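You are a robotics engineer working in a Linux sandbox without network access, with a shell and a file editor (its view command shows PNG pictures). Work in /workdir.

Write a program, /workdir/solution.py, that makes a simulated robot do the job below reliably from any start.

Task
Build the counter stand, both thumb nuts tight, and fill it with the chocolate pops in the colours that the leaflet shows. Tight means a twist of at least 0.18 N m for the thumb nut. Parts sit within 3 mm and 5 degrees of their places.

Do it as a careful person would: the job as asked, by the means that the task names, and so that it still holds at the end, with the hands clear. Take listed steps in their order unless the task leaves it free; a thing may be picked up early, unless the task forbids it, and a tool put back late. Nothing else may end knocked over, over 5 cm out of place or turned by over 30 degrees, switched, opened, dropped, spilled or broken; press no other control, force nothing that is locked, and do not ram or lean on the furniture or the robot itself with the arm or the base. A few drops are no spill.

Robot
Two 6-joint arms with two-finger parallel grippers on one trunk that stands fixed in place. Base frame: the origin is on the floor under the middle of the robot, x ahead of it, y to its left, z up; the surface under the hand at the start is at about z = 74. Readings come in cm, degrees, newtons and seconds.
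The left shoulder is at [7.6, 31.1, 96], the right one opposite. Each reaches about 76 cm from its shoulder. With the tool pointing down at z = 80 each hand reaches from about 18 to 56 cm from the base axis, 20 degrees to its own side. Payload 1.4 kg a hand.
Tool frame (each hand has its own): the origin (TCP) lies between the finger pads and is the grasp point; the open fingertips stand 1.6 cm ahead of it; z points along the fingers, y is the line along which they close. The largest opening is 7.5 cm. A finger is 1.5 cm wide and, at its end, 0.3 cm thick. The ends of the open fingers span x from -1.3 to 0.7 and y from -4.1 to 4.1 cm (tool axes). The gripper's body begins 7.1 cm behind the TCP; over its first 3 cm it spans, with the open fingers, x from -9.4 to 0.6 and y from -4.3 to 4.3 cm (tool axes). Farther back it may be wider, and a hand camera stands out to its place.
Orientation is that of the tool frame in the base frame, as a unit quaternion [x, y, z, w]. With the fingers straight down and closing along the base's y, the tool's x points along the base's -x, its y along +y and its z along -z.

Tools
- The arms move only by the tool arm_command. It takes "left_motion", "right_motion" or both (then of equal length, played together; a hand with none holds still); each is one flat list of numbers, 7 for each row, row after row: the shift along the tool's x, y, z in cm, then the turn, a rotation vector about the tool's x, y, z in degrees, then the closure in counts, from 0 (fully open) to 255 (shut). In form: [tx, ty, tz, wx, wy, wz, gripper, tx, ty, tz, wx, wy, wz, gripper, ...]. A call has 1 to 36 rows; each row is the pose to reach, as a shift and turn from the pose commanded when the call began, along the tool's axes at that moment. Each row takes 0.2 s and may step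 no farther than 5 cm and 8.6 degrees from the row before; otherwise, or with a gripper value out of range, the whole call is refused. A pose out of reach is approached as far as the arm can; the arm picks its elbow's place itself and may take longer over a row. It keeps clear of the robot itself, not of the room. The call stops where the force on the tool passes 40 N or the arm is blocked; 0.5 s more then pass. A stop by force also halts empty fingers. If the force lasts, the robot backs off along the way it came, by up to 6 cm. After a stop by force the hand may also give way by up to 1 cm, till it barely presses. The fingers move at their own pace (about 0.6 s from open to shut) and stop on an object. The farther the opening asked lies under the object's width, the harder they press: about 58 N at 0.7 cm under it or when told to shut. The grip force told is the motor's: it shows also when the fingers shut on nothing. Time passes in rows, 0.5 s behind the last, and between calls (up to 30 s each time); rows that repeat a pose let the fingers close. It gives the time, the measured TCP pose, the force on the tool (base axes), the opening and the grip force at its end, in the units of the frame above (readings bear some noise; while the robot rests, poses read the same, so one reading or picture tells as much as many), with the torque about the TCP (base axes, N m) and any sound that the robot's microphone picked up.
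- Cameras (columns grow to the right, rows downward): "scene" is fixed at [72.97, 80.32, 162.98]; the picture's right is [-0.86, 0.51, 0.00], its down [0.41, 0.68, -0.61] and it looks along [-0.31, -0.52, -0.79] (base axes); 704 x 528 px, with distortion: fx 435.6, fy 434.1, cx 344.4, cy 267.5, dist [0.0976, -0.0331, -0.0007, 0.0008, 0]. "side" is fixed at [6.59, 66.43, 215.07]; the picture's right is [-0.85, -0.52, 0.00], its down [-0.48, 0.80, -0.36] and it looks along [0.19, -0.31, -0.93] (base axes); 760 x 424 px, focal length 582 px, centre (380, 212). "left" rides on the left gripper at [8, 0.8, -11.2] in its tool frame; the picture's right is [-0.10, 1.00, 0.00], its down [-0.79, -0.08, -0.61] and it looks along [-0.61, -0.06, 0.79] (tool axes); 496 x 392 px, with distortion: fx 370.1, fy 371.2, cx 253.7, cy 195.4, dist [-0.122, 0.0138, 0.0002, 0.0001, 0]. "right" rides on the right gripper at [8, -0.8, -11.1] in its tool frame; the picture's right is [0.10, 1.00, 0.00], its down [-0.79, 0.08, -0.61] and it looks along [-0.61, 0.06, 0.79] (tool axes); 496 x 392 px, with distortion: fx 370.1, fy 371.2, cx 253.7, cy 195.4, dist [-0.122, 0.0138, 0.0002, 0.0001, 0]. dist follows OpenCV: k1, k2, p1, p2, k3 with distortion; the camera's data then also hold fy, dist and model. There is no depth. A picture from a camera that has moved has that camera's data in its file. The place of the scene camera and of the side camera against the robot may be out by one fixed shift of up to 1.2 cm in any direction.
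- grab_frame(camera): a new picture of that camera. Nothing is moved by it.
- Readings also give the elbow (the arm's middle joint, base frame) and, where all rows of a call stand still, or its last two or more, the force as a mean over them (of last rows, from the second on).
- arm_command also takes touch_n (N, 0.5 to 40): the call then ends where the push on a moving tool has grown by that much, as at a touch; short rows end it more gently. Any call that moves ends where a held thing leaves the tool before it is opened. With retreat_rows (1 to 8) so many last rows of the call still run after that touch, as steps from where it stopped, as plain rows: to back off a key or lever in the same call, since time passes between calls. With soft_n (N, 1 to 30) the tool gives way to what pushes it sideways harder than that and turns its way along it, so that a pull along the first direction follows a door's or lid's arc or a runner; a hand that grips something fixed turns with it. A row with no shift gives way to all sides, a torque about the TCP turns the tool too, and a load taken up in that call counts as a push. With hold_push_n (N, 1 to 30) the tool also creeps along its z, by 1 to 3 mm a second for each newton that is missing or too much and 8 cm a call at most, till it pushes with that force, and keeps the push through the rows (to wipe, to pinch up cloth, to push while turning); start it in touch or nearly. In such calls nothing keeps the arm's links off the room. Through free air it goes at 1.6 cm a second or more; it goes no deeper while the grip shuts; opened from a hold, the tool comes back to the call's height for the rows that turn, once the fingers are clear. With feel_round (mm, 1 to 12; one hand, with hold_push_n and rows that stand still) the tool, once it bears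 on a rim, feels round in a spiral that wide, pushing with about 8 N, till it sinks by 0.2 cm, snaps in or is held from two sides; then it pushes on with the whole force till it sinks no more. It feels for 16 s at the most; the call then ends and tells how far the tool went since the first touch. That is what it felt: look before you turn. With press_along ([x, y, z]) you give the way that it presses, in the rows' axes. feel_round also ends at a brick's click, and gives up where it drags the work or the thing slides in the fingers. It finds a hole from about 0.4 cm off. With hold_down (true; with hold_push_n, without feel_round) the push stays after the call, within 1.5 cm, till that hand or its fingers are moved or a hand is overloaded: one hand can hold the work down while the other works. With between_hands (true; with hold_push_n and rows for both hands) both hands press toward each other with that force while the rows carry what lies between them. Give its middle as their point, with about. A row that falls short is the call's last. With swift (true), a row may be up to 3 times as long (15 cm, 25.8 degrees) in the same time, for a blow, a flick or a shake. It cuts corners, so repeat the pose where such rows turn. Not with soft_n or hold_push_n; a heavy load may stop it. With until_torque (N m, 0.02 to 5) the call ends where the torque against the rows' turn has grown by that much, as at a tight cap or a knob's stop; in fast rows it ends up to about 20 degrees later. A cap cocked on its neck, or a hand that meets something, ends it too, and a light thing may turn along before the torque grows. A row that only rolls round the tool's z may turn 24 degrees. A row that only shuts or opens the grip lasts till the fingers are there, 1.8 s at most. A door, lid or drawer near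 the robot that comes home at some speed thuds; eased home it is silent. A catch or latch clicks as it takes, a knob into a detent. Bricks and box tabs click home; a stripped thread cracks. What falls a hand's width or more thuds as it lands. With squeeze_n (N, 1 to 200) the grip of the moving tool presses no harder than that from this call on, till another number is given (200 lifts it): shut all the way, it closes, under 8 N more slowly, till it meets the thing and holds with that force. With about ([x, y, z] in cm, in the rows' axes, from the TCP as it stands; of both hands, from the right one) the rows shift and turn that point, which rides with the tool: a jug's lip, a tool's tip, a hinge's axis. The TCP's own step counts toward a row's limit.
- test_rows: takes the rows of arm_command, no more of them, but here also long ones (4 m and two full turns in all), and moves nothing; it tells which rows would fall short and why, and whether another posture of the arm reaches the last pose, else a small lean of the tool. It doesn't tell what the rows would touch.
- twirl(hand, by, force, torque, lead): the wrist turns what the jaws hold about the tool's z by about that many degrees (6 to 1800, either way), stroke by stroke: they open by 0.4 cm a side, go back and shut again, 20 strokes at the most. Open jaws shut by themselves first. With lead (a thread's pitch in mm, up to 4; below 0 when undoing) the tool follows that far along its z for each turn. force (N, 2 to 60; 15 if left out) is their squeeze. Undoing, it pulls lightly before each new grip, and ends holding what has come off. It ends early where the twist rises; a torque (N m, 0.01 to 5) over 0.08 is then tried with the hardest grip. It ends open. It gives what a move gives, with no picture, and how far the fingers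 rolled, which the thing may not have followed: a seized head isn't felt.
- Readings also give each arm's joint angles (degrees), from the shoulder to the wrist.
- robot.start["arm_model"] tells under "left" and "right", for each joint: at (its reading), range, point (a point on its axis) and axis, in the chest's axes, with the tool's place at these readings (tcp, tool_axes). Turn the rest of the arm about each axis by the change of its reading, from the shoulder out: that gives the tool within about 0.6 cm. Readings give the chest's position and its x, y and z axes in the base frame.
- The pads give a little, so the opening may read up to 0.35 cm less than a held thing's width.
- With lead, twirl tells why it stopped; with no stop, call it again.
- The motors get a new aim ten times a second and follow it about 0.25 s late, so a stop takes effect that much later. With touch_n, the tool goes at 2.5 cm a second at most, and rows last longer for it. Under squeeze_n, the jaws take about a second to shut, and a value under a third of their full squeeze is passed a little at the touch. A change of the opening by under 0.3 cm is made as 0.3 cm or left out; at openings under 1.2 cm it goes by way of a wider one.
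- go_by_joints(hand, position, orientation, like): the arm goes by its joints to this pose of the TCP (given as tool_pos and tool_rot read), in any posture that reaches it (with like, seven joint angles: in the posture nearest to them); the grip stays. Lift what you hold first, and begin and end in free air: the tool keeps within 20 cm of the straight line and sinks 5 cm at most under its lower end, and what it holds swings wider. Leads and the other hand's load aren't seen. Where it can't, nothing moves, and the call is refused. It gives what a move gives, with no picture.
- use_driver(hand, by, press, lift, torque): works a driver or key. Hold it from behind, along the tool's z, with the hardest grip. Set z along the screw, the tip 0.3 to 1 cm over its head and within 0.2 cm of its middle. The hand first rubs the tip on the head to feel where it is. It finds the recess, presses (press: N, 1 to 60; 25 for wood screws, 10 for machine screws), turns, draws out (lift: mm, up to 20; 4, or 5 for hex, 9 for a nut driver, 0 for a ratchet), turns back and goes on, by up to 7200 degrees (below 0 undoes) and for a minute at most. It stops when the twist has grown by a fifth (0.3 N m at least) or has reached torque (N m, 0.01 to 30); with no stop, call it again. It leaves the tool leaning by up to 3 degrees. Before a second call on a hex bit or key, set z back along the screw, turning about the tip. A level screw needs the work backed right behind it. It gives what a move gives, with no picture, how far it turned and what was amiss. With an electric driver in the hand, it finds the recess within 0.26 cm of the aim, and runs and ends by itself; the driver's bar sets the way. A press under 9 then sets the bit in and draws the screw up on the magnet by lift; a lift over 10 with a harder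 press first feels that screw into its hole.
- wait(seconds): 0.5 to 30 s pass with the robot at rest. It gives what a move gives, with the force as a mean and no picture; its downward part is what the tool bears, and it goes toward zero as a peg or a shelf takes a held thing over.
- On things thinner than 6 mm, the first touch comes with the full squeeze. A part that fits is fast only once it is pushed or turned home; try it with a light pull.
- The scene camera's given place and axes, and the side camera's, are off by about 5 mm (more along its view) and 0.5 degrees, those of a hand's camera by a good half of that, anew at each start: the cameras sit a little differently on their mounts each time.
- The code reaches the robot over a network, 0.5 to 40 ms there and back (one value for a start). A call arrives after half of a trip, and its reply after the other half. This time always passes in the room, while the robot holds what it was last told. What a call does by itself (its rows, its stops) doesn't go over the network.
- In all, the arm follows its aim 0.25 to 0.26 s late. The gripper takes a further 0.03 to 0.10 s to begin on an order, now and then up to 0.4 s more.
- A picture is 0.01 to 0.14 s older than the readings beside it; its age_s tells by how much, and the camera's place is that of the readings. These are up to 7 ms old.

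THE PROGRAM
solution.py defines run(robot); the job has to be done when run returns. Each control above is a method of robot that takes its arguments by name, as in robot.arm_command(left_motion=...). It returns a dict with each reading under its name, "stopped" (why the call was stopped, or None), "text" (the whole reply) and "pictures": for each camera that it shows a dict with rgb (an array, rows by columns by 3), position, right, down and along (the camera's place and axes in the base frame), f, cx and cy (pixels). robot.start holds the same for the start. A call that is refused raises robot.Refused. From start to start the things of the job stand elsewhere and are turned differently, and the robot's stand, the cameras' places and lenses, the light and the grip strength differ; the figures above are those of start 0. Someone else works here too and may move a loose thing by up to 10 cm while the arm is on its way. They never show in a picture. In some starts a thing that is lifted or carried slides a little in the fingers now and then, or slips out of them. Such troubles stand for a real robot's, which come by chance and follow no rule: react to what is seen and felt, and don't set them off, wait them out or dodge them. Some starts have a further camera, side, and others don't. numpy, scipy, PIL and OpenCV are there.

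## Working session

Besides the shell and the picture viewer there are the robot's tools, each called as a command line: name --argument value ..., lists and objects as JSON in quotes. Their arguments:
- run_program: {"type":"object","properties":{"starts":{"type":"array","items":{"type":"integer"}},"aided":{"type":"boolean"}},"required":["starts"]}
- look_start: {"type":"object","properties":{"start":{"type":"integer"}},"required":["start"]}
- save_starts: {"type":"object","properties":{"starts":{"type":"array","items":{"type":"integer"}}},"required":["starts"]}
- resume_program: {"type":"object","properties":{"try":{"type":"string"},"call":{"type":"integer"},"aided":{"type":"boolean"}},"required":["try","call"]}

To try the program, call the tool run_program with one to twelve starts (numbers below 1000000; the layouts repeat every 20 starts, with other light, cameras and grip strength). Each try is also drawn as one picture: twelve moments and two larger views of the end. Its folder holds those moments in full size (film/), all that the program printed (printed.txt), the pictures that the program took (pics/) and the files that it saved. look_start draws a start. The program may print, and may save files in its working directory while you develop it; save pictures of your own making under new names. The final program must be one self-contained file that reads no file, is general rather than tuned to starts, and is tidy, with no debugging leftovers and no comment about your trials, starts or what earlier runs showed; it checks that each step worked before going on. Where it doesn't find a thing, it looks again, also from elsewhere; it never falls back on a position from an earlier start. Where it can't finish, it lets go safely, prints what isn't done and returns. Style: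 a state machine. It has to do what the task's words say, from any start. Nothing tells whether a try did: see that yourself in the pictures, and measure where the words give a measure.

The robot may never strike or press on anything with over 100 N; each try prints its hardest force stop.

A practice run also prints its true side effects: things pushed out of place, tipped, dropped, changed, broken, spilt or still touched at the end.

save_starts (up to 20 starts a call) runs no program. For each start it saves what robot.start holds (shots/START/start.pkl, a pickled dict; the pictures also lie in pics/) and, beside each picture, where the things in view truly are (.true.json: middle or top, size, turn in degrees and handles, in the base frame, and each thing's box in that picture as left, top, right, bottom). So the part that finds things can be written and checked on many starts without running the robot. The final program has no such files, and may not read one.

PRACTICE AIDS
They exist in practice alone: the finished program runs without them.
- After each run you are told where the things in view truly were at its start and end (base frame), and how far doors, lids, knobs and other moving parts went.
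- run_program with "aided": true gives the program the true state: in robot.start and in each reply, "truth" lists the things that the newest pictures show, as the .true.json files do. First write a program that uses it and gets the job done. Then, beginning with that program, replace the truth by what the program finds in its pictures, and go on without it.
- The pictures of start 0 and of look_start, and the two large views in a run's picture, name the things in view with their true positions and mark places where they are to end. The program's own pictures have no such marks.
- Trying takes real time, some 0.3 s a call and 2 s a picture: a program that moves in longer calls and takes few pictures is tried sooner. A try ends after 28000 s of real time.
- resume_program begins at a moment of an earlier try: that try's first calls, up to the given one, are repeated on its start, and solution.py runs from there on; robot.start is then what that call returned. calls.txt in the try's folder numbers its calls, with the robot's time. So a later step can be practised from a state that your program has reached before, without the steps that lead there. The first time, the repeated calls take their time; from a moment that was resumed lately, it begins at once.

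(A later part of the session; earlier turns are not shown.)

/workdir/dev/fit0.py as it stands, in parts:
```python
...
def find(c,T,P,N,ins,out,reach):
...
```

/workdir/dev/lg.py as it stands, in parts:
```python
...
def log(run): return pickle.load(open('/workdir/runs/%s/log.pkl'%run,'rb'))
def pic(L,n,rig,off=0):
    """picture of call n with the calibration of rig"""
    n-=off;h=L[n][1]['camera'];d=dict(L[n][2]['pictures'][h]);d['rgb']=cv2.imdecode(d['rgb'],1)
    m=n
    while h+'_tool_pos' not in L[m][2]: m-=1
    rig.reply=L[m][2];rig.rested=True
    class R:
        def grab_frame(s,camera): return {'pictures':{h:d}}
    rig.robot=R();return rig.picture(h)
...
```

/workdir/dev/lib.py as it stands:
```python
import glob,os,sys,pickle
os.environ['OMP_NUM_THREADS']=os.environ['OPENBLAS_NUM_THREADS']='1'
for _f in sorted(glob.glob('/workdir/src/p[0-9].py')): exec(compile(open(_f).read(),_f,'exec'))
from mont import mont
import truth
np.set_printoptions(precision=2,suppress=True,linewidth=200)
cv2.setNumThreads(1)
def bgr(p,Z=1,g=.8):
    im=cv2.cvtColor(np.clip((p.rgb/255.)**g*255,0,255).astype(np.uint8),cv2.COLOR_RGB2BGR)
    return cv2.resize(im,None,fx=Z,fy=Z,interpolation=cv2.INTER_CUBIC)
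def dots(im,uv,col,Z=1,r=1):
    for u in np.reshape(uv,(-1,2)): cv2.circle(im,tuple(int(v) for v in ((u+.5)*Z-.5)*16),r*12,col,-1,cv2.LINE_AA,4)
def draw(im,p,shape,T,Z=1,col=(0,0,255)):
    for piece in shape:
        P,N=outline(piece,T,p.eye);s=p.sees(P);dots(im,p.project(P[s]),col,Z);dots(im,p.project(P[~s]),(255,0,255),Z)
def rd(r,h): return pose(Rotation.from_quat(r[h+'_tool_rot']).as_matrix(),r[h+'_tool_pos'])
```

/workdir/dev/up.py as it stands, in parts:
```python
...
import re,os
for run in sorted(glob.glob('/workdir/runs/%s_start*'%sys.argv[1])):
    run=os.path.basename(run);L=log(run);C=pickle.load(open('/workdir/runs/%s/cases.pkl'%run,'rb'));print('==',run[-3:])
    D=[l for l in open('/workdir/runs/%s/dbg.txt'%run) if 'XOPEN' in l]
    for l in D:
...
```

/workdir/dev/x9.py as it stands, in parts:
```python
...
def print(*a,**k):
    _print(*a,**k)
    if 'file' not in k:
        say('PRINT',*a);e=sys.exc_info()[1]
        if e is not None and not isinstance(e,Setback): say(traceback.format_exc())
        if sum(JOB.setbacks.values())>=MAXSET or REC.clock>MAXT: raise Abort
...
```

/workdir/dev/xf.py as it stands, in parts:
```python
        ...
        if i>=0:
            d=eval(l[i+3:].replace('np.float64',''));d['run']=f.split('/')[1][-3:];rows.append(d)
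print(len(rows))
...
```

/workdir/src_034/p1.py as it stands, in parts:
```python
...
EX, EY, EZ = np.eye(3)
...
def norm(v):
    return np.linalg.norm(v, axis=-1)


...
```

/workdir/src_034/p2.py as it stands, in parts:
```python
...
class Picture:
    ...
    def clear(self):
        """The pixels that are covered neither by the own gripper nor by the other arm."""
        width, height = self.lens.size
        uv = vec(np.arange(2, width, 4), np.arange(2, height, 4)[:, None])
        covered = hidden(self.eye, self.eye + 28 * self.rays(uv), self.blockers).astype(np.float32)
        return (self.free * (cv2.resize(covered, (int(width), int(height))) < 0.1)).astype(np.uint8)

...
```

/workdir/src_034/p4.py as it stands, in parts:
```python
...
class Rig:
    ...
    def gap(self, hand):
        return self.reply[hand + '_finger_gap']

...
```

```bash
cd /workdir; cat dev/lg.py | head -30; cat > dev/xg.py <<'E'
from lg import *
import os
for run in sorted(glob.glob('/workdir/runs/037_start*')):
    run=os.path.basename(run);L=log(run)
    for l in open('/workdir/runs/%s/dbg.txt'%run):
        i=l.find('XF {')
        if i<0: continue
        d=eval(l[i+3:].replace('np.float64',''));n=int(l[1:].split()[0])
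        if not(d['cage'] and d['h']>0): continue
        hand=d['hand'];tp=np.array(L[n-1][2][hand+'_tool_pos']);out=[]
        for k in range(n-7,n+2):
            if k>=len(L):break
            T=[t for t in L[k][2].get('truth') or [] if 'pop' in t['name'] and norm(np.subtract(t['centre'],tp))<6]
            T.sort(key=lambda t:norm(np.subtract(t['centre'],tp)))
            out.append('%.2f:'%L[k][2].get(hand+'_finger_gap',-1)+(('%d(%.1f %.1f %.1f)'%(T[0]['tilt'],T[0]['centre'][0]%10,T[0]['centre'][1]%10,T[0]['centre'][2]%10)) if T else '-'))
        print(run[-3:],d['sq'],d['true'],' '.join(out[1:]))
E
cd dev; python3 xg.py | head -34
```

```text
from lib import *
import io
class _U(pickle.Unpickler):
    def find_class(s,m,n): return ValueError if n=='Refused' else super().find_class(m,n)
    def persistent_load(s,n): return None if n in('REC','PIC') else Calibration.Sight if n=='Sight' else globals()[n]
def unsnap(run,n): return _U(open('/workdir/runs/%s/s%04d.pkl'%(run,n),'rb')).load()
def log(run): return pickle.load(open('/workdir/runs/%s/log.pkl'%run,'rb'))
def pic(L,n,rig,off=0):
    """picture of call n with the calibration of rig"""
    n-=off;h=L[n][1]['camera'];d=dict(L[n][2]['pictures'][h]);d['rgb']=cv2.imdecode(d['rgb'],1)
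    m=n
    while h+'_tool_pos' not in L[m][2]: m-=1
    rig.reply=L[m][2];rig.rested=True
    class R:
        def grab_frame(s,camera): return {'pictures':{h:d}}
    rig.robot=R();return rig.picture(h)
def crop(p,items,centre,half=2.5,size=400):
    u=p.project(centre[None])[0];r=half*p.lens.focal[0]/((centre-p.eye)@p.camera[:3,2]);Z=size/(2*r)
    M=np.array([[Z,0,size/2-Z*u[0]],[0,Z,size/2-Z*u[1]]]);im=cv2.warpAffine(bgr(p),M,(size,size),flags=cv2.INTER_CUBIC)
    for shape,T,col in items:
        for piece in shape:
            P,N=outline(piece,T,p.eye)
            for v in p.project(P[p.sees(P)]): cv2.circle(im,tuple(int(x) for x in (M@[*v,1])*16),18,col,-1,cv2.LINE_AA,4)
    return im
def snaps(run): return sorted(int(f[-8:-4]) for f in glob.glob('/workdir/runs/%s/s0*.pkl'%run))Traceback (most recent call last):
  File "/workdir/dev/xg.py", line 10, in <module>
    hand=d['hand'];tp=np.array(L[n-1][2][hand+'_tool_pos']);out=[]
                               ~~~~~~~~~^^^^^^^^^^^^^^^^^^
KeyError: 'left_tool_pos'
```

```bash
cd /workdir; grep -n "def set_gap" -A28 src/p*.py | cut -d- -f3- | head -50; grep -n "STICK\b\|SOCKET\|BALL" src/p1*.py src/p2*.py | head -20; grep -n "def look_at_work" -A14 src/p7.py
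```

```text
src/p4.py:282:    def set_gap(self, hand, gap, squeeze=200):
        self.grip[hand] = closure(gap)
        self.send(hand, self.aim[hand][None], squeeze_n=squeeze)
        return self.gap(hand)

    def route(self, hand, goal, solids):
        """A dense free path of postures from the present one to the goal, short and roomy; or None."""
        start = self.q(hand)
        groups = [[solid for solid in solids if isinstance(solid, Unknown) == unknown] for unknown in (False, True)]
        groups = [(group, self.room(hand, np.array([start, goal]), group)) for group in groups if group]

        def raised(q):
            T = self.calibration.tool(hand, q)
            inward = unit((shoulder(hand) - T[:3, 3]) * [1, 1, 0])
            shifts = np.array([up * EZ + back * inward for up in (4, 9, 16) for back in (0, 4, 10)])
            options, margin = self.calibration.joints(hand, shifted(T, shifts))
            return [[]] + [[option] for option in options[margin > 0]]

        middles = RNG.uniform([-25, -35, -35, 0, -30, -30], [25, 25, 35, 85, 30, 30], (12, 6))
        middles[:, [0, 5]] += (start + goal)[[0, 5]] / 2
        middles = [[]] + [[q] for q in np.clip(middles, JOINT_LOW + 3, JOINT_HIGH - 3)]
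        routes = [[start] + a + m + b + [goal] for a in raised(start) for m in middles for b in raised(goal)]
        lengths = [sum(effort(a, b) + 0.2 for a, b in zip(stops, stops[1:])) for stops in routes]
        tips, known = self.calibration.tool(hand, np.array([start, goal]))[:, :3, 3], {}

        def spare(a, b):
            """The least clearance on a leg, apart from what is owed to the tightness of the ends."""
            key = a.tobytes() + b.tobytes()
            if key not in known:
src/p2.py:21:BASE_TOP, SOCKET, ROD_TOP, REST_TOP = 2.2, 1.8, 9.4, 1.2
src/p2.py:26:BALL, STICK, STICK_RADIUS = 1.5, 7.4, 0.22
src/p2.py:29:    Piece(tube_corners(-ROW_X, y, 0.7, BASE_TOP, BASE_TOP + SOCKET), 0, 'brass', 'plain', 0.3) for y in BASE_ROW]
src/p2.py:32:    Piece(tube_corners(0, y, 0.7, SHELF_THICK / 2, SHELF_THICK / 2 + SOCKET), 0, 'brass', 'plain', 0.3)
src/p2.py:49:    **{flavour: [Piece(np.zeros((1, 3)), BALL, flavour, None, 0.2),
src/p2.py:50:                 Piece(vec(0, 0, [-BALL - 0.5, STICK_RADIUS - STICK]), STICK_RADIUS, 'stick', None, 0.2)]
src/p2.py:64:    drop = (BALL - STICK_RADIUS) / STICK
233:    def look_at_work(self, hand):
234-        """Pictures from the watching hand and the working hand."""
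235-        held = [Thing(self.hold.kind, self.held_pose())] if self.hold else []
236-        pictures = self.scene.update([self.scene.look(h, held) for h in (OTHER[hand], hand)])
237-        if all(p.on_stand is None for p in pictures):
238-            raise Setback('the stand is not where it was')
239-        return pictures
240-
241-    def above(self, seat, height):
242-        """The tool pose that holds the thing so high above a seat given in the stand's frame."""
243-        return shifted(self.scene.stand @ seat, height * EZ) @ inv(self.hold.grip)
244-
245-    def bring(self, place):
246-        """Carries the thing over its place. Gives the place in the stand's frame, with the spin chosen."""
247-        rig, scene, hand = self.rig, self.scene, self.hold.hand
```

```bash
cd /workdir; cat > dev/xg.py <<'E'
from lg import *
import os
for run in sorted(glob.glob('/workdir/runs/037_start*')):
    run=os.path.basename(run);L=log(run)
    for l in open('/workdir/runs/%s/dbg.txt'%run):
        i=l.find('XF {')
        if i<0: continue
        d=eval(l[i+3:].replace('np.float64',''));n=int(l[1:].split()[0])
        if not(d['cage']==int(sys.argv[1]) and d['h']>0): continue
        hand=d['hand'];tp=next(np.array(L[m][2][hand+'_tool_pos']) for m in range(n-1,0,-1) if hand+'_tool_pos' in L[m][2]);out=[]
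        for k in range(n-6,n+1):
            if k>=len(L):break
            T=[t for t in L[k][2].get('truth') or [] if 'pop' in t['name'] and norm(np.subtract(t['centre'],tp))<6]
            T.sort(key=lambda t:norm(np.subtract(t['centre'],tp)))
            out.append('%s:'%L[k][2].get(hand+'_finger_gap','p')+(('%d(%.1f %.1f %.1f)'%(T[0]['tilt'],T[0]['centre'][0]%10,T[0]['centre'][1]%10,T[0]['centre'][2]%10)) if T else '-'))
        print(run[-3:],' '.join(out[1:]))
E
cd dev; python3 xg.py 1 | head -32
```

```text
422 2.89:1(6.5 9.8 0.8) 3.18:0(6.4 9.9 0.7) 4.29:6(6.8 9.7 0.6) 4.29:6(6.8 9.7 0.6) p:6(6.8 9.7 0.6) p:6(6.8 9.7 0.6)
422 2.85:0(6.5 9.8 0.9) 3.15:0(6.5 9.8 0.7) 4.25:2(6.6 0.0 0.7) 4.25:2(6.6 0.0 0.7) p:2(6.6 0.0 0.7) p:2(6.6 0.0 0.7)
422 2.96:1(6.5 5.2 1.2) 3.26:5(6.6 4.9 0.6) 4.25:5(6.6 4.9 0.6) 4.25:5(6.6 4.9 0.6) p:5(6.6 4.9 0.6) p:5(6.6 4.9 0.6)
426 2.95:1(3.9 8.4 0.7) 3.24:2(3.9 8.3 0.7) 4.25:2(3.9 8.3 0.7) 4.25:2(3.9 8.3 0.7) p:2(3.9 8.3 0.7) p:2(3.9 8.3 0.7)
426 2.92:1(3.9 8.5 0.7) 3.2:2(3.9 8.6 0.7) 4.21:4(3.9 8.7 0.7) 4.21:4(3.9 8.7 0.7) p:4(3.9 8.7 0.7) p:4(3.9 8.7 0.7)
426 2.95:1(3.9 8.5 0.7) 3.24:4(3.8 8.8 0.7) 4.25:4(3.8 8.8 0.7) 4.25:4(3.8 8.8 0.7) p:4(3.8 8.8 0.7) p:4(3.8 8.8 0.7)
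426 2.95:1(3.8 0.2 0.6) 3.24:2(3.9 0.2 0.7) 4.25:2(4.0 0.2 0.7) 4.25:2(4.0 0.2 0.7) p:2(4.0 0.2 0.7) p:2(4.0 0.2 0.7)
426 2.81:1(3.8 0.1 0.8) 3.13:2(3.9 0.3 0.7) 4.32:2(3.9 0.3 0.7) 4.32:2(3.9 0.3 0.7) p:2(3.9 0.3 0.7) p:2(3.9 0.3 0.7)
426 2.81:1(3.8 0.2 0.9) 3.1:2(3.9 0.3 0.7) 4.32:5(4.0 0.3 0.7) 4.32:5(4.0 0.3 0.7) p:5(4.0 0.3 0.7) p:5(4.0 0.3 0.7)
431 2.97:0(2.0 2.7 0.7) 3.25:0(2.0 2.7 0.7) 4.27:1(2.0 2.7 0.7) 4.27:1(2.0 2.7 0.7) p:1(2.0 2.7 0.7) p:1(2.0 2.7 0.7)
431 2.87:0(2.1 2.8 0.9) 3.18:0(2.1 2.8 0.7) 4.27:6(1.9 2.4 0.6) 4.27:6(1.9 2.4 0.6) p:6(1.9 2.4 0.6) p:6(1.9 2.4 0.6)
431 2.97:1(2.0 1.2 0.8) 3.29:0(2.0 1.1 0.7) 4.3:6(1.7 1.4 0.6) 4.3:6(1.7 1.4 0.6) p:6(1.7 1.4 0.6) p:6(1.7 1.4 0.6)
431 2.9:0(2.0 1.2 0.7) 3.18:3(2.0 1.4 0.7) 4.3:3(2.0 1.4 0.7) 4.3:3(2.0 1.4 0.7) p:3(2.0 1.4 0.7) p:3(2.0 1.4 0.7)
431 2.87:1(2.0 1.1 0.7) 3.15:0(2.0 1.2 0.7) 4.27:0(2.1 1.2 0.7) 4.27:0(2.0 1.2 0.7) p:0(2.0 1.2 0.7) p:0(2.0 1.2 0.7)
432 2.84:1(7.4 8.5 1.2) 3.14:2(7.6 8.5 0.7) 4.24:2(7.6 8.5 0.7) 4.24:2(7.6 8.5 0.7) p:2(7.6 8.5 0.7) p:2(7.6 8.5 0.7)
432 2.86:1(7.5 8.6 1.2) 3.16:6(7.6 8.9 0.6) 4.26:6(7.6 8.9 0.6) 4.26:6(7.6 8.9 0.6) p:6(7.6 8.9 0.6) p:6(7.6 8.9 0.6)
432 2.85:1(6.5 3.9 0.7) 3.15:2(6.6 3.7 0.7) 4.25:5(6.9 3.8 0.7) 4.25:5(6.9 3.8 0.7) p:5(6.9 3.8 0.7) p:5(6.9 3.8 0.7)
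432 2.92:1(6.5 3.8 0.8) 3.22:1(6.5 3.9 0.7) 4.22:3(6.7 3.7 0.7) 4.22:3(6.7 3.7 0.7) p:3(6.7 3.7 0.7) p:3(6.7 3.7 0.7)
432 2.92:1(6.5 3.8 0.7) 3.21:3(6.5 4.1 0.7) 4.31:3(6.5 4.1 0.7) 4.31:3(6.5 4.1 0.7) p:3(6.5 4.1 0.7) p:3(6.5 4.1 0.7)
432 2.92:0(6.6 3.9 0.8) 3.22:2(6.6 3.7 0.7) 4.32:2(6.6 3.7 0.7) 4.32:2(6.6 3.7 0.7) p:2(6.6 3.7 0.7) p:2(6.6 3.7 0.7)
435 2.84:1(9.8 9.2 0.7) 3.16:2(9.8 9.1 0.7) 4.24:5(0.0 8.9 0.7) 4.24:5(0.0 8.9 0.7) p:5(0.0 8.9 0.7) p:5(0.0 8.9 0.7)
435 2.84:1(9.8 9.1 0.8) 3.12:2(9.9 9.1 0.7) 4.24:2(9.9 9.1 0.7) 4.24:2(9.9 9.1 0.7) p:2(9.9 9.1 0.7) p:2(9.9 9.1 0.7)
435 2.88:1(9.8 9.1 0.7) 3.16:1(9.8 9.2 0.7) 4.28:1(9.8 9.2 0.7) 4.28:1(9.8 9.2 0.7) p:1(9.8 9.2 0.7) p:1(9.8 9.2 0.7)
435 2.88:1(9.8 9.2 0.8) 2.96:3(9.7 9.0 0.7) 4.28:3(9.7 9.0 0.7) 4.28:3(9.7 9.0 0.7) p:3(9.7 9.0 0.7) p:3(9.7 9.0 0.7)
435 2.84:1(9.8 4.6 0.7) 3.16:1(9.7 4.6 0.7) 4.24:1(9.7 4.6 0.7) 4.24:1(9.7 4.6 0.7) p:1(9.7 4.6 0.7) p:1(9.7 4.6 0.7)
435 2.88:1(9.8 4.6 0.9) 3.2:1(9.9 4.6 0.7) 4.28:2(9.9 4.8 0.7) 4.28:2(9.9 4.8 0.7) p:2(9.9 4.8 0.7) p:2(9.9 4.8 0.7)
435 2.88:1(9.8 4.6 0.8) 2.96:1(9.9 4.6 0.7) 4.28:1(9.9 4.6 0.7) 4.28:1(9.9 4.6 0.7) p:1(9.9 4.6 0.7) p:1(9.9 4.6 0.7)
438 2.93:2(9.9 5.6 0.9) 3.23:4(0.0 5.5 0.7) 4.26:4(0.0 5.5 0.7) 4.26:4(0.0 5.5 0.7) p:4(0.0 5.5 0.7) p:4(0.0 5.5 0.7)
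438 2.93:0(9.8 5.6 0.7) 3.23:0(9.8 5.6 0.7) 4.22:0(9.8 5.6 0.7) 4.22:0(9.8 5.6 0.7) p:0(9.8 5.6 0.7) p:0(9.8 5.6 0.7)
438 2.81:0(9.7 1.1 0.7) 3.12:1(9.6 1.0 0.7) 4.22:2(9.6 0.9 0.7) 4.22:2(9.6 0.9 0.7) p:2(9.6 0.9 0.7) p:2(9.6 0.9 0.7)
438 2.81:0(9.7 1.1 1.0) 3.12:2(9.9 1.1 0.7) 4.29:6(0.1 1.0 0.6) 4.29:6(0.1 1.0 0.6) p:6(0.1 1.0 0.6) p:6(0.1 1.0 0.6)
438 2.81:0(9.8 1.0 0.7) 3.12:2(9.9 1.1 0.7) 4.29:2(9.9 1.1 0.7) 4.29:2(9.9 1.1 0.7) p:2(9.9 1.1 0.7) p:2(9.9 1.1 0.7)
```

```bash
cd /workdir; cat > dev/xh.py <<'E'
from lg import *
import os
for pat in sys.argv[1:]:
  for run in sorted(glob.glob('/workdir/runs/%s_start*'%pat)):
    run=os.path.basename(run);L=log(run);S={};clock=0;tips={}
    for k,(name,args,r) in enumerate(x[:3] for x in L):
        if not isinstance(r,dict): continue
        clock=r.get('clock',clock)
        for h in('left','right'):
            if h+'_tool_pos' in r: tips[h]=(np.array(r[h+'_tool_pos']),r[h+'_finger_gap'])
        for t in r.get('truth') or []:
            if 'pop' in t['name'] and t.get('tilt',99)<9 and t['centre'][2]>80:
                c=np.array(t['centre']);held=any(norm(p-c-2.95*EZ)<2.8 and g<3.6 for p,g in tips.values())
                key=next((q for q in S if norm(np.subtract(q,c))<1.6),tuple(c));s=S.setdefault(key,[])
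                if held: s.clear()
                else: s.append((clock,t['tilt']))
    for key,s in S.items():
        if len(s)>5 and s[-1][0]-s[0][0]>25:
            o=[s[0]]+[b for a,b in zip(s,s[1:]) if a[1]!=b[1]]
            if o[0][1]<5: print(run[:3],run[-3:],' '.join('%ds:%d'%(t-s[0][0],v) for t,v in o[:8]),'| till %ds'%(s[-1][0]-s[0][0]))
E
cd dev; python3 xh.py 037 036 035 032 | head -90
```

```text
037 422 0s:2 67s:3 112s:4 123s:5 136s:6 | till 194s
037 431 0s:0 | till 304s
037 435 0s:3 3s:4 51s:5 73s:6 | till 259s
037 438 0s:3 60s:6 | till 274s
036 402 0s:3 19s:4 | till 76s
036 402 0s:1 | till 122s
036 406 0s:0 | till 386s
036 406 0s:0 | till 80s
036 411 0s:4 47s:5 87s:6 | till 123s
036 412 0s:0 | till 394s
036 412 0s:1 31s:0 | till 102s
036 415 0s:2 32s:3 74s:4 77s:5 | till 109s
036 415 0s:3 | till 27s
036 418 0s:1 | till 269s
036 418 0s:0 | till 188s
036 418 0s:1 | till 66s
035 415 0s:0 3s:6 | till 358s
035 415 0s:4 3s:5 | till 31s
035 418 0s:3 1s:5 69s:6 | till 965s
035 418 0s:4 3s:3 61s:4 80s:5 112s:6 | till 533s
035 418 0s:3 164s:4 187s:5 202s:6 | till 216s
035 418 0s:2 2s:3 4s:1 20s:0 25s:2 29s:5 269s:6 | till 375s
032 220 0s:3 1s:4 55s:5 495s:6 | till 540s
032 220 0s:4 58s:5 189s:6 | till 409s
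032 220 0s:0 | till 349s
032 220 0s:2 69s:3 | till 284s
032 220 0s:1 2s:2 4s:3 12s:4 14s:6 | till 225s
032 220 0s:4 1s:5 | till 90s
032 221 0s:3 104s:4 116s:5 180s:6 | till 700s
032 221 0s:3 1s:5 63s:6 340s:4 481s:5 545s:6 | till 581s
032 221 0s:2 143s:3 | till 240s
032 221 0s:4 53s:5 118s:6 | till 148s
032 221 0s:2 1s:5 | till 93s
032 224 0s:4 64s:5 132s:6 | till 531s
032 224 0s:4 1s:6 | till 458s
032 224 0s:4 55s:5 173s:6 | till 393s
032 224 0s:4 65s:5 118s:6 | till 334s
032 224 0s:3 51s:4 119s:5 172s:6 | till 265s
032 224 0s:3 100s:4 | till 142s
032 224 0s:4 | till 39s
032 225 0s:4 72s:5 194s:6 | till 754s
032 225 0s:0 1s:1 9s:2 10s:5 145s:6 | till 632s
032 225 0s:2 118s:3 306s:4 307s:5 | till 483s
032 225 0s:4 66s:5 | till 236s
032 228 0s:4 62s:5 125s:6 | till 710s
032 228 0s:4 65s:5 160s:6 | till 644s
032 228 0s:2 300s:3 441s:4 | till 482s
032 228 0s:3 1s:5 62s:6 | till 356s
032 228 0s:3 110s:4 232s:5 239s:4 251s:6 | till 289s
032 228 0s:4 1s:5 127s:6 | till 169s
032 230 0s:4 68s:5 201s:6 | till 620s
032 230 0s:3 62s:4 134s:5 246s:6 | till 548s
032 230 0s:3 59s:4 160s:5 239s:6 | till 474s
032 230 0s:3 2s:5 67s:6 | till 409s
032 230 0s:3 1s:4 65s:5 181s:6 | till 298s
032 230 0s:4 54s:5 128s:6 | till 233s
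032 230 0s:2 143s:3 | till 175s
032 230 0s:3 | till 102s
032 231 0s:4 151s:5 282s:6 732s:5 | till 760s
032 231 0s:4 7s:5 124s:6 | till 669s
032 231 0s:4 69s:5 140s:6 | till 541s
032 231 0s:2 1s:4 141s:5 153s:6 | till 468s
032 231 0s:3 65s:4 76s:5 | till 394s
032 231 0s:0 | till 314s
032 231 0s:4 112s:5 | till 154s
032 231 0s:2 | till 30s
032 234 0s:3 1s:4 127s:5 213s:6 | till 762s
032 234 0s:4 70s:5 76s:6 | till 624s
032 234 0s:4 57s:5 72s:6 | till 483s
032 234 0s:3 75s:4 141s:5 | till 180s
032 234 0s:4 2s:3 54s:4 65s:5 | till 101s
032 237 0s:3 60s:4 140s:5 142s:6 | till 1782s
032 237 0s:2 1s:5 260s:6 | till 1718s
032 237 0s:2 332s:3 | till 1609s
032 237 0s:3 2s:6 | till 1575s
032 237 0s:3 219s:4 | till 1509s
032 237 0s:1 | till 1447s
032 237 0s:4 1s:2 | till 1389s
032 237 0s:4 | till 1277s
032 238 0s:3 73s:4 150s:5 | till 678s
032 238 0s:4 73s:5 138s:6 | till 601s
032 238 0s:3 145s:4 207s:5 269s:6 | till 525s
032 238 0s:4 2s:6 | till 461s
032 238 0s:3 236s:4 291s:5 329s:6 | till 376s
032 238 0s:3 58s:4 183s:5 232s:6 | till 316s
032 238 0s:3 44s:4 78s:5 | till 129s
032 248 0s:2 67s:3 164s:4 288s:5 354s:6 | till 724s
032 248 0s:4 1s:6 | till 645s
032 248 0s:3 70s:6 | till 434s
032 248 0s:4 225s:5 335s:6 | till 366s
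```

```bash
cd /workdir; sed -n 195,285p src/p4.py; sed -n 1,130p src/p7.py
```

```text
    def gap(self, hand):
        return self.reply[hand + '_finger_gap']

    def grip_force(self, hand):
        return self.reply[hand + '_gripper_force']

    def twist(self, hand):
        """The torque on the tool about the upright."""
        return self.reply[hand + '_moment'][2]

    def spheres(self, hand, q=None, gap=None, load=None):
        """Spheres over an arm and what it holds; by default as it stands now."""
        q = self.q(hand) if q is None else q
        own = [hand_spheres(hand, self.gap(hand) if gap is None else gap), self.load[hand] if load is None else load]
        return np.concatenate([link_spheres(hand, q), place_spheres(self.calibration.tool(hand, q), np.vstack(own))], -2)

    def arm_solids(self, hand, spare=1.5):
        """An arm as an obstacle to the other one."""
        coarse = np.vstack([vec([0, -1.5, -2, -7, -2, -7], [0, 0, 3, 3, -3, -3], [0, -3, -7, -7, -7, -7], 3.5),
                            [[-4.4, 0, -13, 4], [8.5, 0, -12, 2], [3.5, 0, -12, 2]], self.load[hand]])
        spheres = np.vstack([link_spheres(hand, self.q(hand)), place_spheres(self.tool(hand), coarse)])
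        return [globe(s[:3], s[3] + spare) for s in spheres]

    def room(self, hand, q, solids, gap=None, load=None):
        """The clearance of postures from the solids, the robot's body and the own upper arm."""
        if np.size(q) > 9000:
            return np.concatenate([self.room(hand, part, solids, gap, load) for part in np.array_split(q, np.size(q) // 4000)])
        spheres = self.spheres(hand, q, gap, load)
        own = norm(spheres[..., :3, None, :3] - spheres[..., None, 12:, :3]) - 5.5 - spheres[..., None, 12:, 3]
        return np.minimum(clearance(spheres[..., 2:, :], solids + ROBOT_BODY), own.min((-1, -2)))

    def send(self, hand, poses, **options):
        """Plays poses, as the arm reads them, one in each row. Tells whether all were played or a torque ended them."""
        for first in range(0, len(poses), 36):
            batch = poses[first:first + 36]
            steps = inv(self.aim[hand]) @ batch
            rows = np.column_stack([steps[:, :3, 3], rotvec(steps[:, :3, :3]), np.full(len(batch), self.grip[hand])])
            self.reply = self.robot.arm_command(**{hand + '_motion': rows.ravel().tolist()}, **options)
            self.aim[hand], self.rested = batch[-1], False
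            if self.reply['stopped']:
                self.resync(hand)
                if 'torque' in self.reply['stopped']:
                    return False
                raise Setback(self.reply['stopped'].split(';')[0])
        return True

    def follow(self, hand, path, pace=1.0, **options):
        """Moves through a dense path of postures at a share of the top speed, easing in and out."""
        poses = np.concatenate([self.aim[hand][None], forward(hand, path)])
        twists = twist_to(poses[:-1], poses[1:])
        swings = np.abs(np.diff(inverse(hand, poses)[0][:, :4], axis=0)).max(1)
        spans = np.max([norm(twists[:, 3:]) / 4.6, norm(twists[:, :3]) / 8, swings / 7], 0) + 1e-9
        marks = np.append(0, np.cumsum(spans))
        speed = np.ones(1)
        while len(speed) < 2 or speed.sum() * pace < marks[-1]:
            rows = np.arange(len(speed) + 1)
            speed = np.minimum(1, 0.3 * (1 + np.minimum(rows, rows[::-1])))
        wanted = np.cumsum(speed) / speed.sum() * marks[-1]
        at = np.minimum(np.searchsorted(marks, wanted) - 1, len(spans) - 1)
        return self.send(hand, twisted(poses[at], twists[at] * ((wanted - marks[at]) / spans[at])[:, None]), **options)

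    def resync(self, hand):
        """In free air, takes the arm's aim to be where the arm is."""
        self.aim[hand] = self.read_pose(hand)

    def aimed(self, hand):
        """The true pose that the arm is aiming at."""
        return self.calibration.tool(hand, inverse(hand, self.aim[hand])[0])

    def trace(self, hand, poses, pace=0.4, **options):
        return self.follow(hand, self.calibration.joints(hand, poses)[0], pace, **options)

    def slide(self, hand, T, pace=0.4, **options):
        """Moves the aim in a straight line to the true pose T."""
        return self.trace(hand, straight(self.aimed(hand), T)[1:], pace, **options)

    def settle(self, hand, T, points, tolerance, tries=8):
        """In free air, nudges the arm until the given points of the tool lie as they do at T."""
        for attempt in range(tries + 1):
            now = self.tool(hand)
            miss = norm((apply(now, points) - apply(T, points)) * [1, 1, 0.4]).max()
            if miss < tolerance or attempt == tries:
                return miss
            self.resync(hand)
            self.slide(hand, twisted(now, twist_to(now, T) * (1 if attempt == 0 else 0.7)), 0.3)

    def set_gap(self, hand, gap, squeeze=200):
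        self.grip[hand] = closure(gap)
        self.send(hand, self.aim[hand][None], squeeze_n=squeeze)
        return self.gap(hand)


# ------------------------------------------------------------------------------------- handling

SQUEEZE = {'pillar': 25, 'nut': 40, 'shelf': 40, 'stick': 30, 'slack': 3, **dict.fromkeys(FLAVOURS, 5)}
LEAD = np.array([1, 1, 1, 0.4, 0.4, 0])

# A nut drops onto its rod to LEAD_IN above its seat and turns about THREAD degrees from there.
# Twists are in N m; TIGHT leaves a margin over the 0.18 asked for, yet does not swing the stand.
LEAD_IN, THREAD, SNUG, TIGHT = 0.7, 2000, 0.11, 0.3
FINGERTIPS = vec(0, [-1.5, 1.5], 1.2)

# A stick has PLAY in its socket. Let go within UPRIGHT degrees, a pop stands on the stick's flat end;
# past LEANING it goes on sinking against the socket's wall, farther than the task allows.
PLAY, UPRIGHT, LEANING = 0.09, 0.8, 2.2

# The points of a thing, in its own frame, that have to find a rod or a socket.
PROBES = {'pillar': vec(0, 0, [-PILLAR_HEIGHT / 2]), 'nut': vec(0, 0, [-NUT_HEIGHT / 2]),
          'shelf': vec(0, [ROD_Y, -ROD_Y], -SHELF_THICK / 2), **dict.fromkeys(FLAVOURS, vec(0, 0, [-STICK]))}


def trusted(picture):
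    """The picture with its camera's pose taken as true, so that it tells where things are against the hand itself."""
    picture.doubt = Calibration.SCATTER
    return picture


def socketed(T, seat):
    """The pose of a pop that is seen at T, given that its stick is in the socket of a seat."""
    foot = (apply(T, -STICK * EZ) - seat[:3, 3]) * [1, 1, 0]
    foot *= PLAY / max(norm(foot), PLAY)
    return along(T[:3, 3], (T - seat)[:3, 3] * [1, 1, 0] - foot + STICK * EZ, T[:3, 0])


def lean_of(T):
    return angle_between(T[:3, 2], EZ)


class Hold:
    """A thing in a hand: its pose in the tool's frame, its width there, the opening, and where it came from."""

    def __init__(self, hand, kind, grip, width, gap, origin):
        self.hand, self.kind, self.grip, self.width, self.gap, self.origin = hand, kind, grip, width, gap, origin

    @property
    def grips(self):
        """This one grip, in the form in which the planner lists grips."""
        return self.grip[None], np.array([self.width]), np.zeros(1)

    @property
    def by_ball(self):
        return self.kind in FLAVOURS and self.width > BALL

    def square(self):
        """Makes the grip such as the flat pads force it to be, and gives the doubt that is left about it."""
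        if self.kind != 'shelf':
            axis = self.grip[:3, 2] * ([1, 1, 1] if self.by_ball else [1, 0, 1])
            self.grip = along(self.grip[:3, 3] * [1, 0, 1], axis, self.grip[:3, 0])
        turn = [4, 6, 4] if self.by_ball else [1.5, 3, 1.5] if self.kind == 'shelf' else [0.6, 3, 0.6]
        return spread(turn, [0.3, 0.1, 0.3])


class Hands:
    """Taking things and putting them."""

    def __init__(self, rig, scene, planner):
        self.rig, self.scene, self.planner = rig, scene, planner
        self.hold = None

    def find_again(self, hand, thing):
        """Corrects the pose of a loose thing that lies before the hand, from elsewhere if it is not plain to see."""
        scene, picture = self.scene, self.rig.picture(hand)
        doubt = spread([3, 3, 5], [0.45] * 3) if thing.kind in FLAVOURS else spread([0.7, 0.7, 2], [0.5, 0.5, 0.2])
        spheres, solids = place_spheres(thing.pose, spheres_of(thing.kind)), scene.solids(thing)
        points = spheres[:, :3]
        for last in (False, True):
            plain = np.average(in_sight(picture.eye[None], points, solids, 0.4)[0] | ~picture.sees(points), 0, spheres[:, 3] ** 2)
            seen, merit = refit([trusted(picture)], thing.kind, thing.pose, doubt, 22)
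            if merit > 0.3 and (last or plain > 0.7):
                thing.pose = seen
                return
            if not last:
                picture = scene.close_look(points, 18, solids, [hand], earlier=[picture])
        raise Setback('the %s is not where it was' % thing.kind)

    def lookout(self, hand, ready, thing):
        """The pose, at or above the one ready for a grip, from which the hand's camera sees most of the thing."""
        rig, rises = self.rig, np.arange(0, 7.0)
        poses, solids = shifted(ready, vec(0, 0, rises)), self.scene.solids(thing)
        q, margin = rig.calibration.joints(hand, poses)
        cameras, spheres = rig.calibration.camera(hand, q), place_spheres(thing.pose, spheres_of(thing.kind))
        shown = self.scene.share_in_view(hand, cameras, spheres[:, :3]) & in_sight(cameras[:, :3, 3], spheres[:, :3], solids, 0.5)
        free = np.logical_and.accumulate((margin > 1) & (rig.room(hand, q, solids) > 0.2))
        return poses[np.argmax(free * (1 + np.average(shown, 1, spheres[:, 3]) - 0.03 * rises))]

    def approach(self, hand, thing, tool, back):
        """Goes to a tool pose by way of one behind it, both corrected by a look at the thing. Gives the pose."""
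        rig, expected = self.rig, thing.pose
        lookout = rig.posture(hand, self.lookout(hand, tool @ back, thing))
        rig.travel(hand, lookout, self.scene.solids(), 0.8)
        self.find_again(hand, thing)
        if effort(rig.q(hand), lookout) > 0.2:
            rig.travel(hand, lookout, self.scene.solids(), 0.8)
        twist = twist_to(expected, thing.pose)
        tool = shifted(turned(tool, twist[:3] * EZ, expected[:3, 3]), twist[3:])
        q, margin = rig.calibration.joints(hand, np.array([tool @ back, tool]))
        blocked = norm(twist[3:]) > 1 and rig.room(hand, q, self.scene.solids(thing)).min() < 0
        if blocked or margin.min() < -1.5 or clearance(rig.spheres(hand, q), ROBOT_BODY, 0).min() < -0.2:
            raise PoorPlan('the %s lies otherwise than planned for' % thing.kind)
        rig.resync(hand)
        rig.trace(hand, np.concatenate([straight(rig.tool(hand), tool @ back), straight(tool @ back, tool)[1:]]), 0.3)
        if norm((rig.tool(hand) - tool)[:3, 3]) > 1.3:
            raise Setback('the fingers were held up on their way to the %s' % thing.kind)
        rig.settle(hand, tool, FINGERTIPS, 0.12, 3)
        return tool

    def drag(self, thing, stroke):
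        """Lays the shut fingertips behind a thing and draws them along."""
        rig, hand = self.rig, stroke.hand
        self.set_fingers(hand, SHUT)
        tool = self.approach(hand, thing, shifted(stroke.first, EZ), pose(p=2 * stroke.first[2, :3]))
        for _ in range(4):
            rig.slide(hand, shifted(rig.aimed(hand), (tool - rig.tool(hand))[:3, 3] - 1.1 * EZ), 0.2)
        rig.slide(hand, shifted(rig.aimed(hand), stroke.shift + 0.7 * unit(stroke.shift)), 0.12)
        rig.slide(hand, shifted(rig.tool(hand), 4 * EZ), 0.3)

    def grasp(self, thing, plan):
        rig, scene, hand = self.rig, self.scene, plan.hand
        self.set_fingers(hand, plan.width + SPARE_GAP)
        self.approach(hand, thing, thing.pose @ inv(plan.grip), pose(p=-BACK_OFF * EZ))
```

```bash
cd /workdir; sed -n 130,375p src/p7.py; sed -n 38,70p dev/x9.py; cat dev/build.sh; grep -n "def update" -A42 src/p5.py
```

```text
        self.approach(hand, thing, thing.pose @ inv(plan.grip), pose(p=-BACK_OFF * EZ))
        gap = rig.set_gap(hand, 0, SQUEEZE[thing.kind if plan.width > 1 else 'stick'])
        if abs(gap - plan.width + 0.1) > 0.3:
            raise Setback('the fingers did not close on the %s' % thing.kind)
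        grip = inv(rig.tool(hand)) @ thing.pose
        grip[1, 3] = plan.grip[1, 3]
        self.hold = Hold(hand, thing.kind, grip, plan.width, gap, thing.pose)
        scene.loose.remove(thing)
        rig.load[hand] = place_spheres(grip, spheres_of(thing.kind))

    def pick(self, thing, plan):
        self.planner.tried.append(thing.pose @ inv(plan.grip))
        self.grasp(thing, plan)
        self.withdraw(plan.hand, 3)
        self.measure_in_hand()
        self.planner.tried.pop()

    def withdraw(self, hand, least=0, gap=None):
        """Draws a hand out from among the things until it has room, also for the given gap; straight up if it holds one."""
        rig, tool = self.rig, self.rig.tool(hand)
        ways = EZ[None] if len(rig.load[hand]) else unit([-tool[:3, 2], EZ - tool[:3, 2], EZ, EZ + EX])
        lengths = np.arange(0, 11, 0.5)
        poses = shifted(tool, ways[:, None] * lengths[:, None])
        q, margin = rig.calibration.joints(hand, poses)
        rooms = np.minimum([rig.room(hand, q, self.scene.solids(), g) for g in (None, gap)], 1) + 0.05 * np.minimum(margin, 0)
        way = np.argmax(rooms[0, :, :10].mean(1) - [0, 0, 0, 0.3][:len(ways)])
        end = np.argmax(np.where(lengths < least, -np.inf, rooms[:, way].min(0) - 0.03 * lengths))
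        if end:
            rig.slide(hand, poses[way, end], 0.25)

    def set_fingers(self, hand, gap):
        """Opens or shuts an empty hand, gently and clear of all things."""
        rig = self.rig
        if rig.grip[hand] != closure(gap):
            self.withdraw(hand, 0, gap)
            if rig.set_gap(hand, gap, SQUEEZE['slack']) > gap and rig.grip_force(hand) > 1.2:
                rig.set_gap(hand, rig.gap(hand) + RELEASE_GAP)
                raise Setback('something is between the fingers')

    def holding(self):
        """Whether the thing is still in the hand; forgets it if not."""
        hold = self.hold
        if hold and abs(self.rig.gap(hold.hand) - hold.gap) > min(0.45, hold.gap / 2):
            self.hold, self.rig.load[hold.hand] = None, NO_LOAD
        return self.hold is not None

    def check_hold(self):
        kind = self.hold.kind
        if not self.holding():
            raise Setback('the %s left the hand' % kind)

    def held_pose(self):
        return self.rig.tool(self.hold.hand) @ self.hold.grip

    def measure_in_hand(self):
        self.measure([trusted(self.rig.picture(self.hold.hand))])

    def measure(self, pictures):
        """Sees how the thing sits in the hand, farther afield if it seems to have slid. Tells whether it was seen."""
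        self.check_hold()
        rig, hold = self.rig, self.hold
        tool, best = rig.tool(hold.hand), (None, 0)
        axes = np.kron(np.eye(2), tool[:3, :3])
        doubt = axes @ hold.square() @ axes.T
        for scale in (1, 2.2):
            if best[1] < 0.45:
                seen, merit = refit(pictures, hold.kind, tool @ hold.grip, scale ** 2 * doubt, 14 * scale)
                best = (seen, merit) if merit > 1.2 * best[1] else best
        if best[1] > 0.2:
            hold.grip = inv(tool) @ best[0]
            rig.load[hold.hand] = place_spheres(hold.grip, spheres_of(hold.kind))
        return best[1] > 0.2

    def measure_at_work(self):
        """Measures the held thing against the stand; from a third side unless two pictures tell all."""
        scene, hold = self.scene, self.hold
        pictures = watched, own = self.look_at_work(hold.hand)
        seen, T = self.measure(pictures), self.held_pose()
        eyes = [p.eye for p in pictures if hold.kind in FLAVOURS and shows_stick(p, hold.kind, T)]
        if not seen or hold.kind in FLAVOURS and crosswise(eyes, eyes, T[:3, 3]).max(initial=0) < 0.5:
            self.station_watcher(eyes + [watched.eye])
            if not self.measure(scene.update([scene.look(watched.hand, [Thing(hold.kind, T)]), watched, own])):
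                raise Setback('the %s is not seen in the hand' % hold.kind)

    def plan_put(self, place):
        return self.planner.puts(self.hold.hand, *self.hold.grips, place, self.scene.solids(), 0)

    def station_watcher(self, others):
        """Brings the free hand's camera to where it sees the stand and the held thing, across the other views of it."""
        rig, scene, hold = self.rig, self.scene, self.hold
        hand, T = OTHER[hold.hand], self.held_pose()
        probes = apply(T, PROBES[hold.kind])
        focus = np.vstack([probes, probes - EZ * 1.2, probes + EZ * 1.2, T[:3, 3] + 1.6 * EZ])
        rim = apply(scene.stand, grid([-7.5, 7.5], np.linspace(-15.5, 15.5, 6), [BASE_TOP]))
        postures, cameras = rig.viewpoints(hand, (2 * focus.mean(0) + rim.mean(0)) / 3, 22, 55, 15)
        eyes, arm = cameras[:, :3, 3], rig.spheres(hold.hand, load=NO_LOAD)
        shown = [scene.share_in_view(hand, cameras, points) & ~hidden(eyes[:, None], points, arm) for points in (focus, rim)]
        lines = eyes - probes.mean(0)
        merits = (80 * (shown[0] & in_sight(eyes, focus, scene.solids(), 0)).mean(1) + 30 * shown[1].mean(1)
                  + 35 * crosswise(eyes, others, T[:3, 3]).min(1) - 15 * np.abs(unit(lines)[:, 2] - 0.5) - 0.7 * norm(lines)
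                  - 1.5 * effort(rig.q(hand), postures))
        scene.go_to_best(hand, postures, merits, scene.unexplored() + rig.arm_solids(hold.hand, 3))

    def look_at_work(self, hand):
        """Pictures from the watching hand and the working hand."""
        held = [Thing(self.hold.kind, self.held_pose())] if self.hold else []
        pictures = self.scene.update([self.scene.look(h, held) for h in (OTHER[hand], hand)])
        if all(p.on_stand is None for p in pictures):
            raise Setback('the stand is not where it was')
        return pictures

    def above(self, seat, height):
        """The tool pose that holds the thing so high above a seat given in the stand's frame."""
        return shifted(self.scene.stand @ seat, height * EZ) @ inv(self.hold.grip)

    def bring(self, place):
        """Carries the thing over its place. Gives the place in the stand's frame, with the spin chosen."""
        rig, scene, hand = self.rig, self.scene, self.hold.hand
        plan = self.plan_put(place)
        if plan is None:
            raise Setback('the %s cannot be put from this grip' % self.hold.kind)
        seat = inv(scene.stand) @ plan.target
        self.set_fingers(OTHER[hand], SHUT)
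        rig.travel(hand, rig.posture(hand, self.above(seat, place.entry + HOVER + 0.4)), scene.solids(), 0.6)
        self.station_watcher([rig.eye(hand)])
        return seat

    def line_up(self, seat, height):
        """Holds the thing true above its seat, as two cameras see it."""
        rig, hold = self.rig, self.hold
        for _ in range(4):
            self.measure_at_work()
            tool, probes = self.above(seat, height), apply(hold.grip, PROBES[hold.kind])
            twist = twist_to(rig.tool(hold.hand), tool)
            if norm(twist[:3]) < 2.5 and norm(twist[3:] * [1, 1, 0.5]) < 0.6:
                return
            rig.settle(hold.hand, tool, probes, 0.2, 2)

    def miss(self, goal):
        """The twist that is wanting to a goal, its shift taken halfway between the hand and the held thing's end."""
        now, probes = self.rig.tool(self.hold.hand), apply(self.hold.grip, PROBES[self.hold.kind])
        error = twist_to(now, goal)
        error[3:] = 0.5 * error[3:] + 0.5 * (apply(goal, probes) - apply(now, probes)).mean(0)
        return error

    def lower(self, goal, mouth, run_up=0.6):
        """Sinks the tool on the upright line to a goal, slowest about the height of the mouth.

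        Ends there or where the tool is held up, and gives the height that is left.
        """
        rig, hand, trail = self.rig, self.hold.hand, []
        lead = np.clip(twist_to(rig.tool(hand), rig.aimed(hand)), -LEAD, LEAD)
        while True:
            self.check_hold()
            height, level = (T[2, 3] - goal[2, 3] for T in (rig.tool(hand), rig.aimed(hand)))
            trail.append((level, height))
            earlier = [then for aim, then in trail if level + 0.7 < aim <= trail[0][0] - run_up]
            if height < -0.15 or height - level > 1.5 or earlier and earlier[-1] - height < 0.2:
                return height
            lead = np.clip(lead + 0.6 * self.miss(goal) * (len(trail) > 1), -LEAD, LEAD)
            step = np.clip(0.5 * min(abs(level - mouth), max(level, 0)), 0.25, 1.0)
            rig.slide(hand, shifted(twisted(goal, lead), (level - step) * EZ), 0.3)

    def rub(self, goal):
        """Draws the held thing to and fro, star-wise, over the rod that holds it up. Tells whether it sank."""
        rig, hand = self.rig, self.hold.hand
        centre, top, misses = rig.aimed(hand), rig.tool(hand)[2, 3], [np.zeros(3)]
        for turn, reach in enumerate(np.linspace(0.4, 0.9, 10)):
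            rig.slide(hand, shifted(centre, reach * heading(165 * turn)), 0.07)
            self.check_hold()
            if rig.tool(hand)[2, 3] < top - 0.25:
                return True
            misses.append(self.miss(goal)[3:] * [1, 1, 0])
            centre = shifted(centre, 0.2 * (misses[-1] + misses[-2]))
        return False

    def peck(self, goal):
        """Taps the held thing, in a spiral, on the rod that holds it up. Tells whether it sank."""
        rig, hand = self.rig, self.hold.hand
        centre, top = rig.aimed(hand), rig.tool(hand)[2, 3]
        for count in range(1, 17):
            offset = 0.068 * np.sqrt(count) * heading(137.5 * count)
            up, down = shifted(centre, offset + 1.8 * EZ), shifted(centre, offset)
            rig.trace(hand, np.concatenate([straight(rig.aimed(hand), up), straight(up, down)]), 0.15)
            self.check_hold()
            if rig.tool(hand)[2, 3] < top - 0.2:
                return True
            centre = shifted(centre, 0.5 * (self.miss(goal)[3:] + offset) * [1, 1, 0])
        return False

    def in_socket(self, seat):
        """Whether the cameras see the stick of the held pop down in the socket of its seat."""
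        self.measure_at_work()
        point = (SOCKET - STICK) * EZ
        miss = apply(self.held_pose(), point) - apply(self.scene.stand @ seat, point)
        return norm(miss[:2]) < 0.45 and miss[2] < 0.7

    def on_rod(self, seat):
        """Whether a look from a fresh side bears out that the held nut has come down over the end of its rod."""
        self.station_watcher([self.rig.eye(hand) for hand in HANDS])
        self.measure_at_work()
        return (self.held_pose() - self.scene.stand @ seat)[2, 3] < 0.27

    def let_go(self):
        rig, hold = self.rig, self.hold
        now, aim = rig.tool(hold.hand), rig.aimed(hold.hand)
        rig.slide(hold.hand, shifted(now, max(aim[2, 3] - now[2, 3], -0.15) * EZ))
        rig.set_gap(hold.hand, hold.width + RELEASE_GAP)
        self.hold, rig.load[hold.hand] = None, NO_LOAD
        rig.slide(hold.hand, rig.tool(hold.hand) @ pose(p=-3.4 * EZ), 0.3)

    def stand_up(self, seat):
        """Lets go of a pop that is in its socket: upright, and just off the bottom, so that the arm does not lurch."""
        rig, scene, hold, hand = self.rig, self.scene, self.hold, self.hold.hand
        for attempt in range(5):
            T = socketed(self.held_pose(), scene.stand @ seat)
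            if attempt and lean_of(T) < UPRIGHT and 0.03 < (T - scene.stand @ seat)[2, 3] < 0.4:
                break
            hold.grip = inv(rig.tool(hand)) @ T
            if not attempt:
                rig.resync(hand)
                rig.slide(hand, self.above(seat, 0.45), 0.2)
            rig.settle(hand, self.above(seat, 0.22), hold.grip[None, :3, 3], 0.07, 6)
            self.measure(self.look_at_work(hand))
        room = rig.room(hand, rig.q(hand), scene.solids(), hold.width + RELEASE_GAP, NO_LOAD)
        rig.set_gap(hand, hold.width + RELEASE_GAP + np.clip(room - 0.4, 0, 0.8), SQUEEZE['slack'])
        self.hold, rig.load[hand] = None, NO_LOAD
        rig.slide(hand, rig.tool(hand) @ pose(p=-3.4 * EZ), 0.2)

    def insert(self, place):
        """Brings the held thing onto its rod or into its socket. Gives its seat in the stand's frame."""
        rig, hold = self.rig, self.hold
        seat, mouth, seek = self.bring(place), place.entry, self.peck if hold.kind == 'nut' else self.rub
        near = {'nut': 0.22, 'pillar': mouth - 1.5}.get(hold.kind, 0.35)
        for attempt in range(5):
            if attempt:
                self.station_watcher([rig.eye(hand) for hand in HANDS])
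            self.line_up(seat, mouth + HOVER)
            goal = shifted(self.above(seat, 0), 0.15 * heading(120 * attempt) * (attempt > 1))
            rig.resync(hold.hand)
            left = self.lower(goal, mouth)
            while left > near and hold.kind not in FLAVOURS and seek(goal):
                left = self.lower(goal, mouth, 0)
            if hold.kind == 'pillar' and 0.35 < left < near:
                rig.set_gap(hold.hand, 0, SQUEEZE['slack'])
                self.lower(goal, mouth, 0)
def body(robot):
    if RESUME: j=unsnap(*RESUME[:2]);j.rig.reply=robot.start;j.run(getattr(j,RESUME[2]))
    else:
        j=Job(robot)
        if MODE=='pops':
            f=Job.survey
            def survey(j):
                r=f(j);j.slots=[s for s in j.slots if s.x<0];return r
            Job.survey=survey
        j.run(j.start)
def run(robot): harness(robot,body)
#!/bin/bash
cd /workdir; cat src/p[0-9].py > solution.py
for f in "$@"; do cat dev/$f.py >> solution.py; done
python -m py_compile solution.py && wc -l solution.py
```

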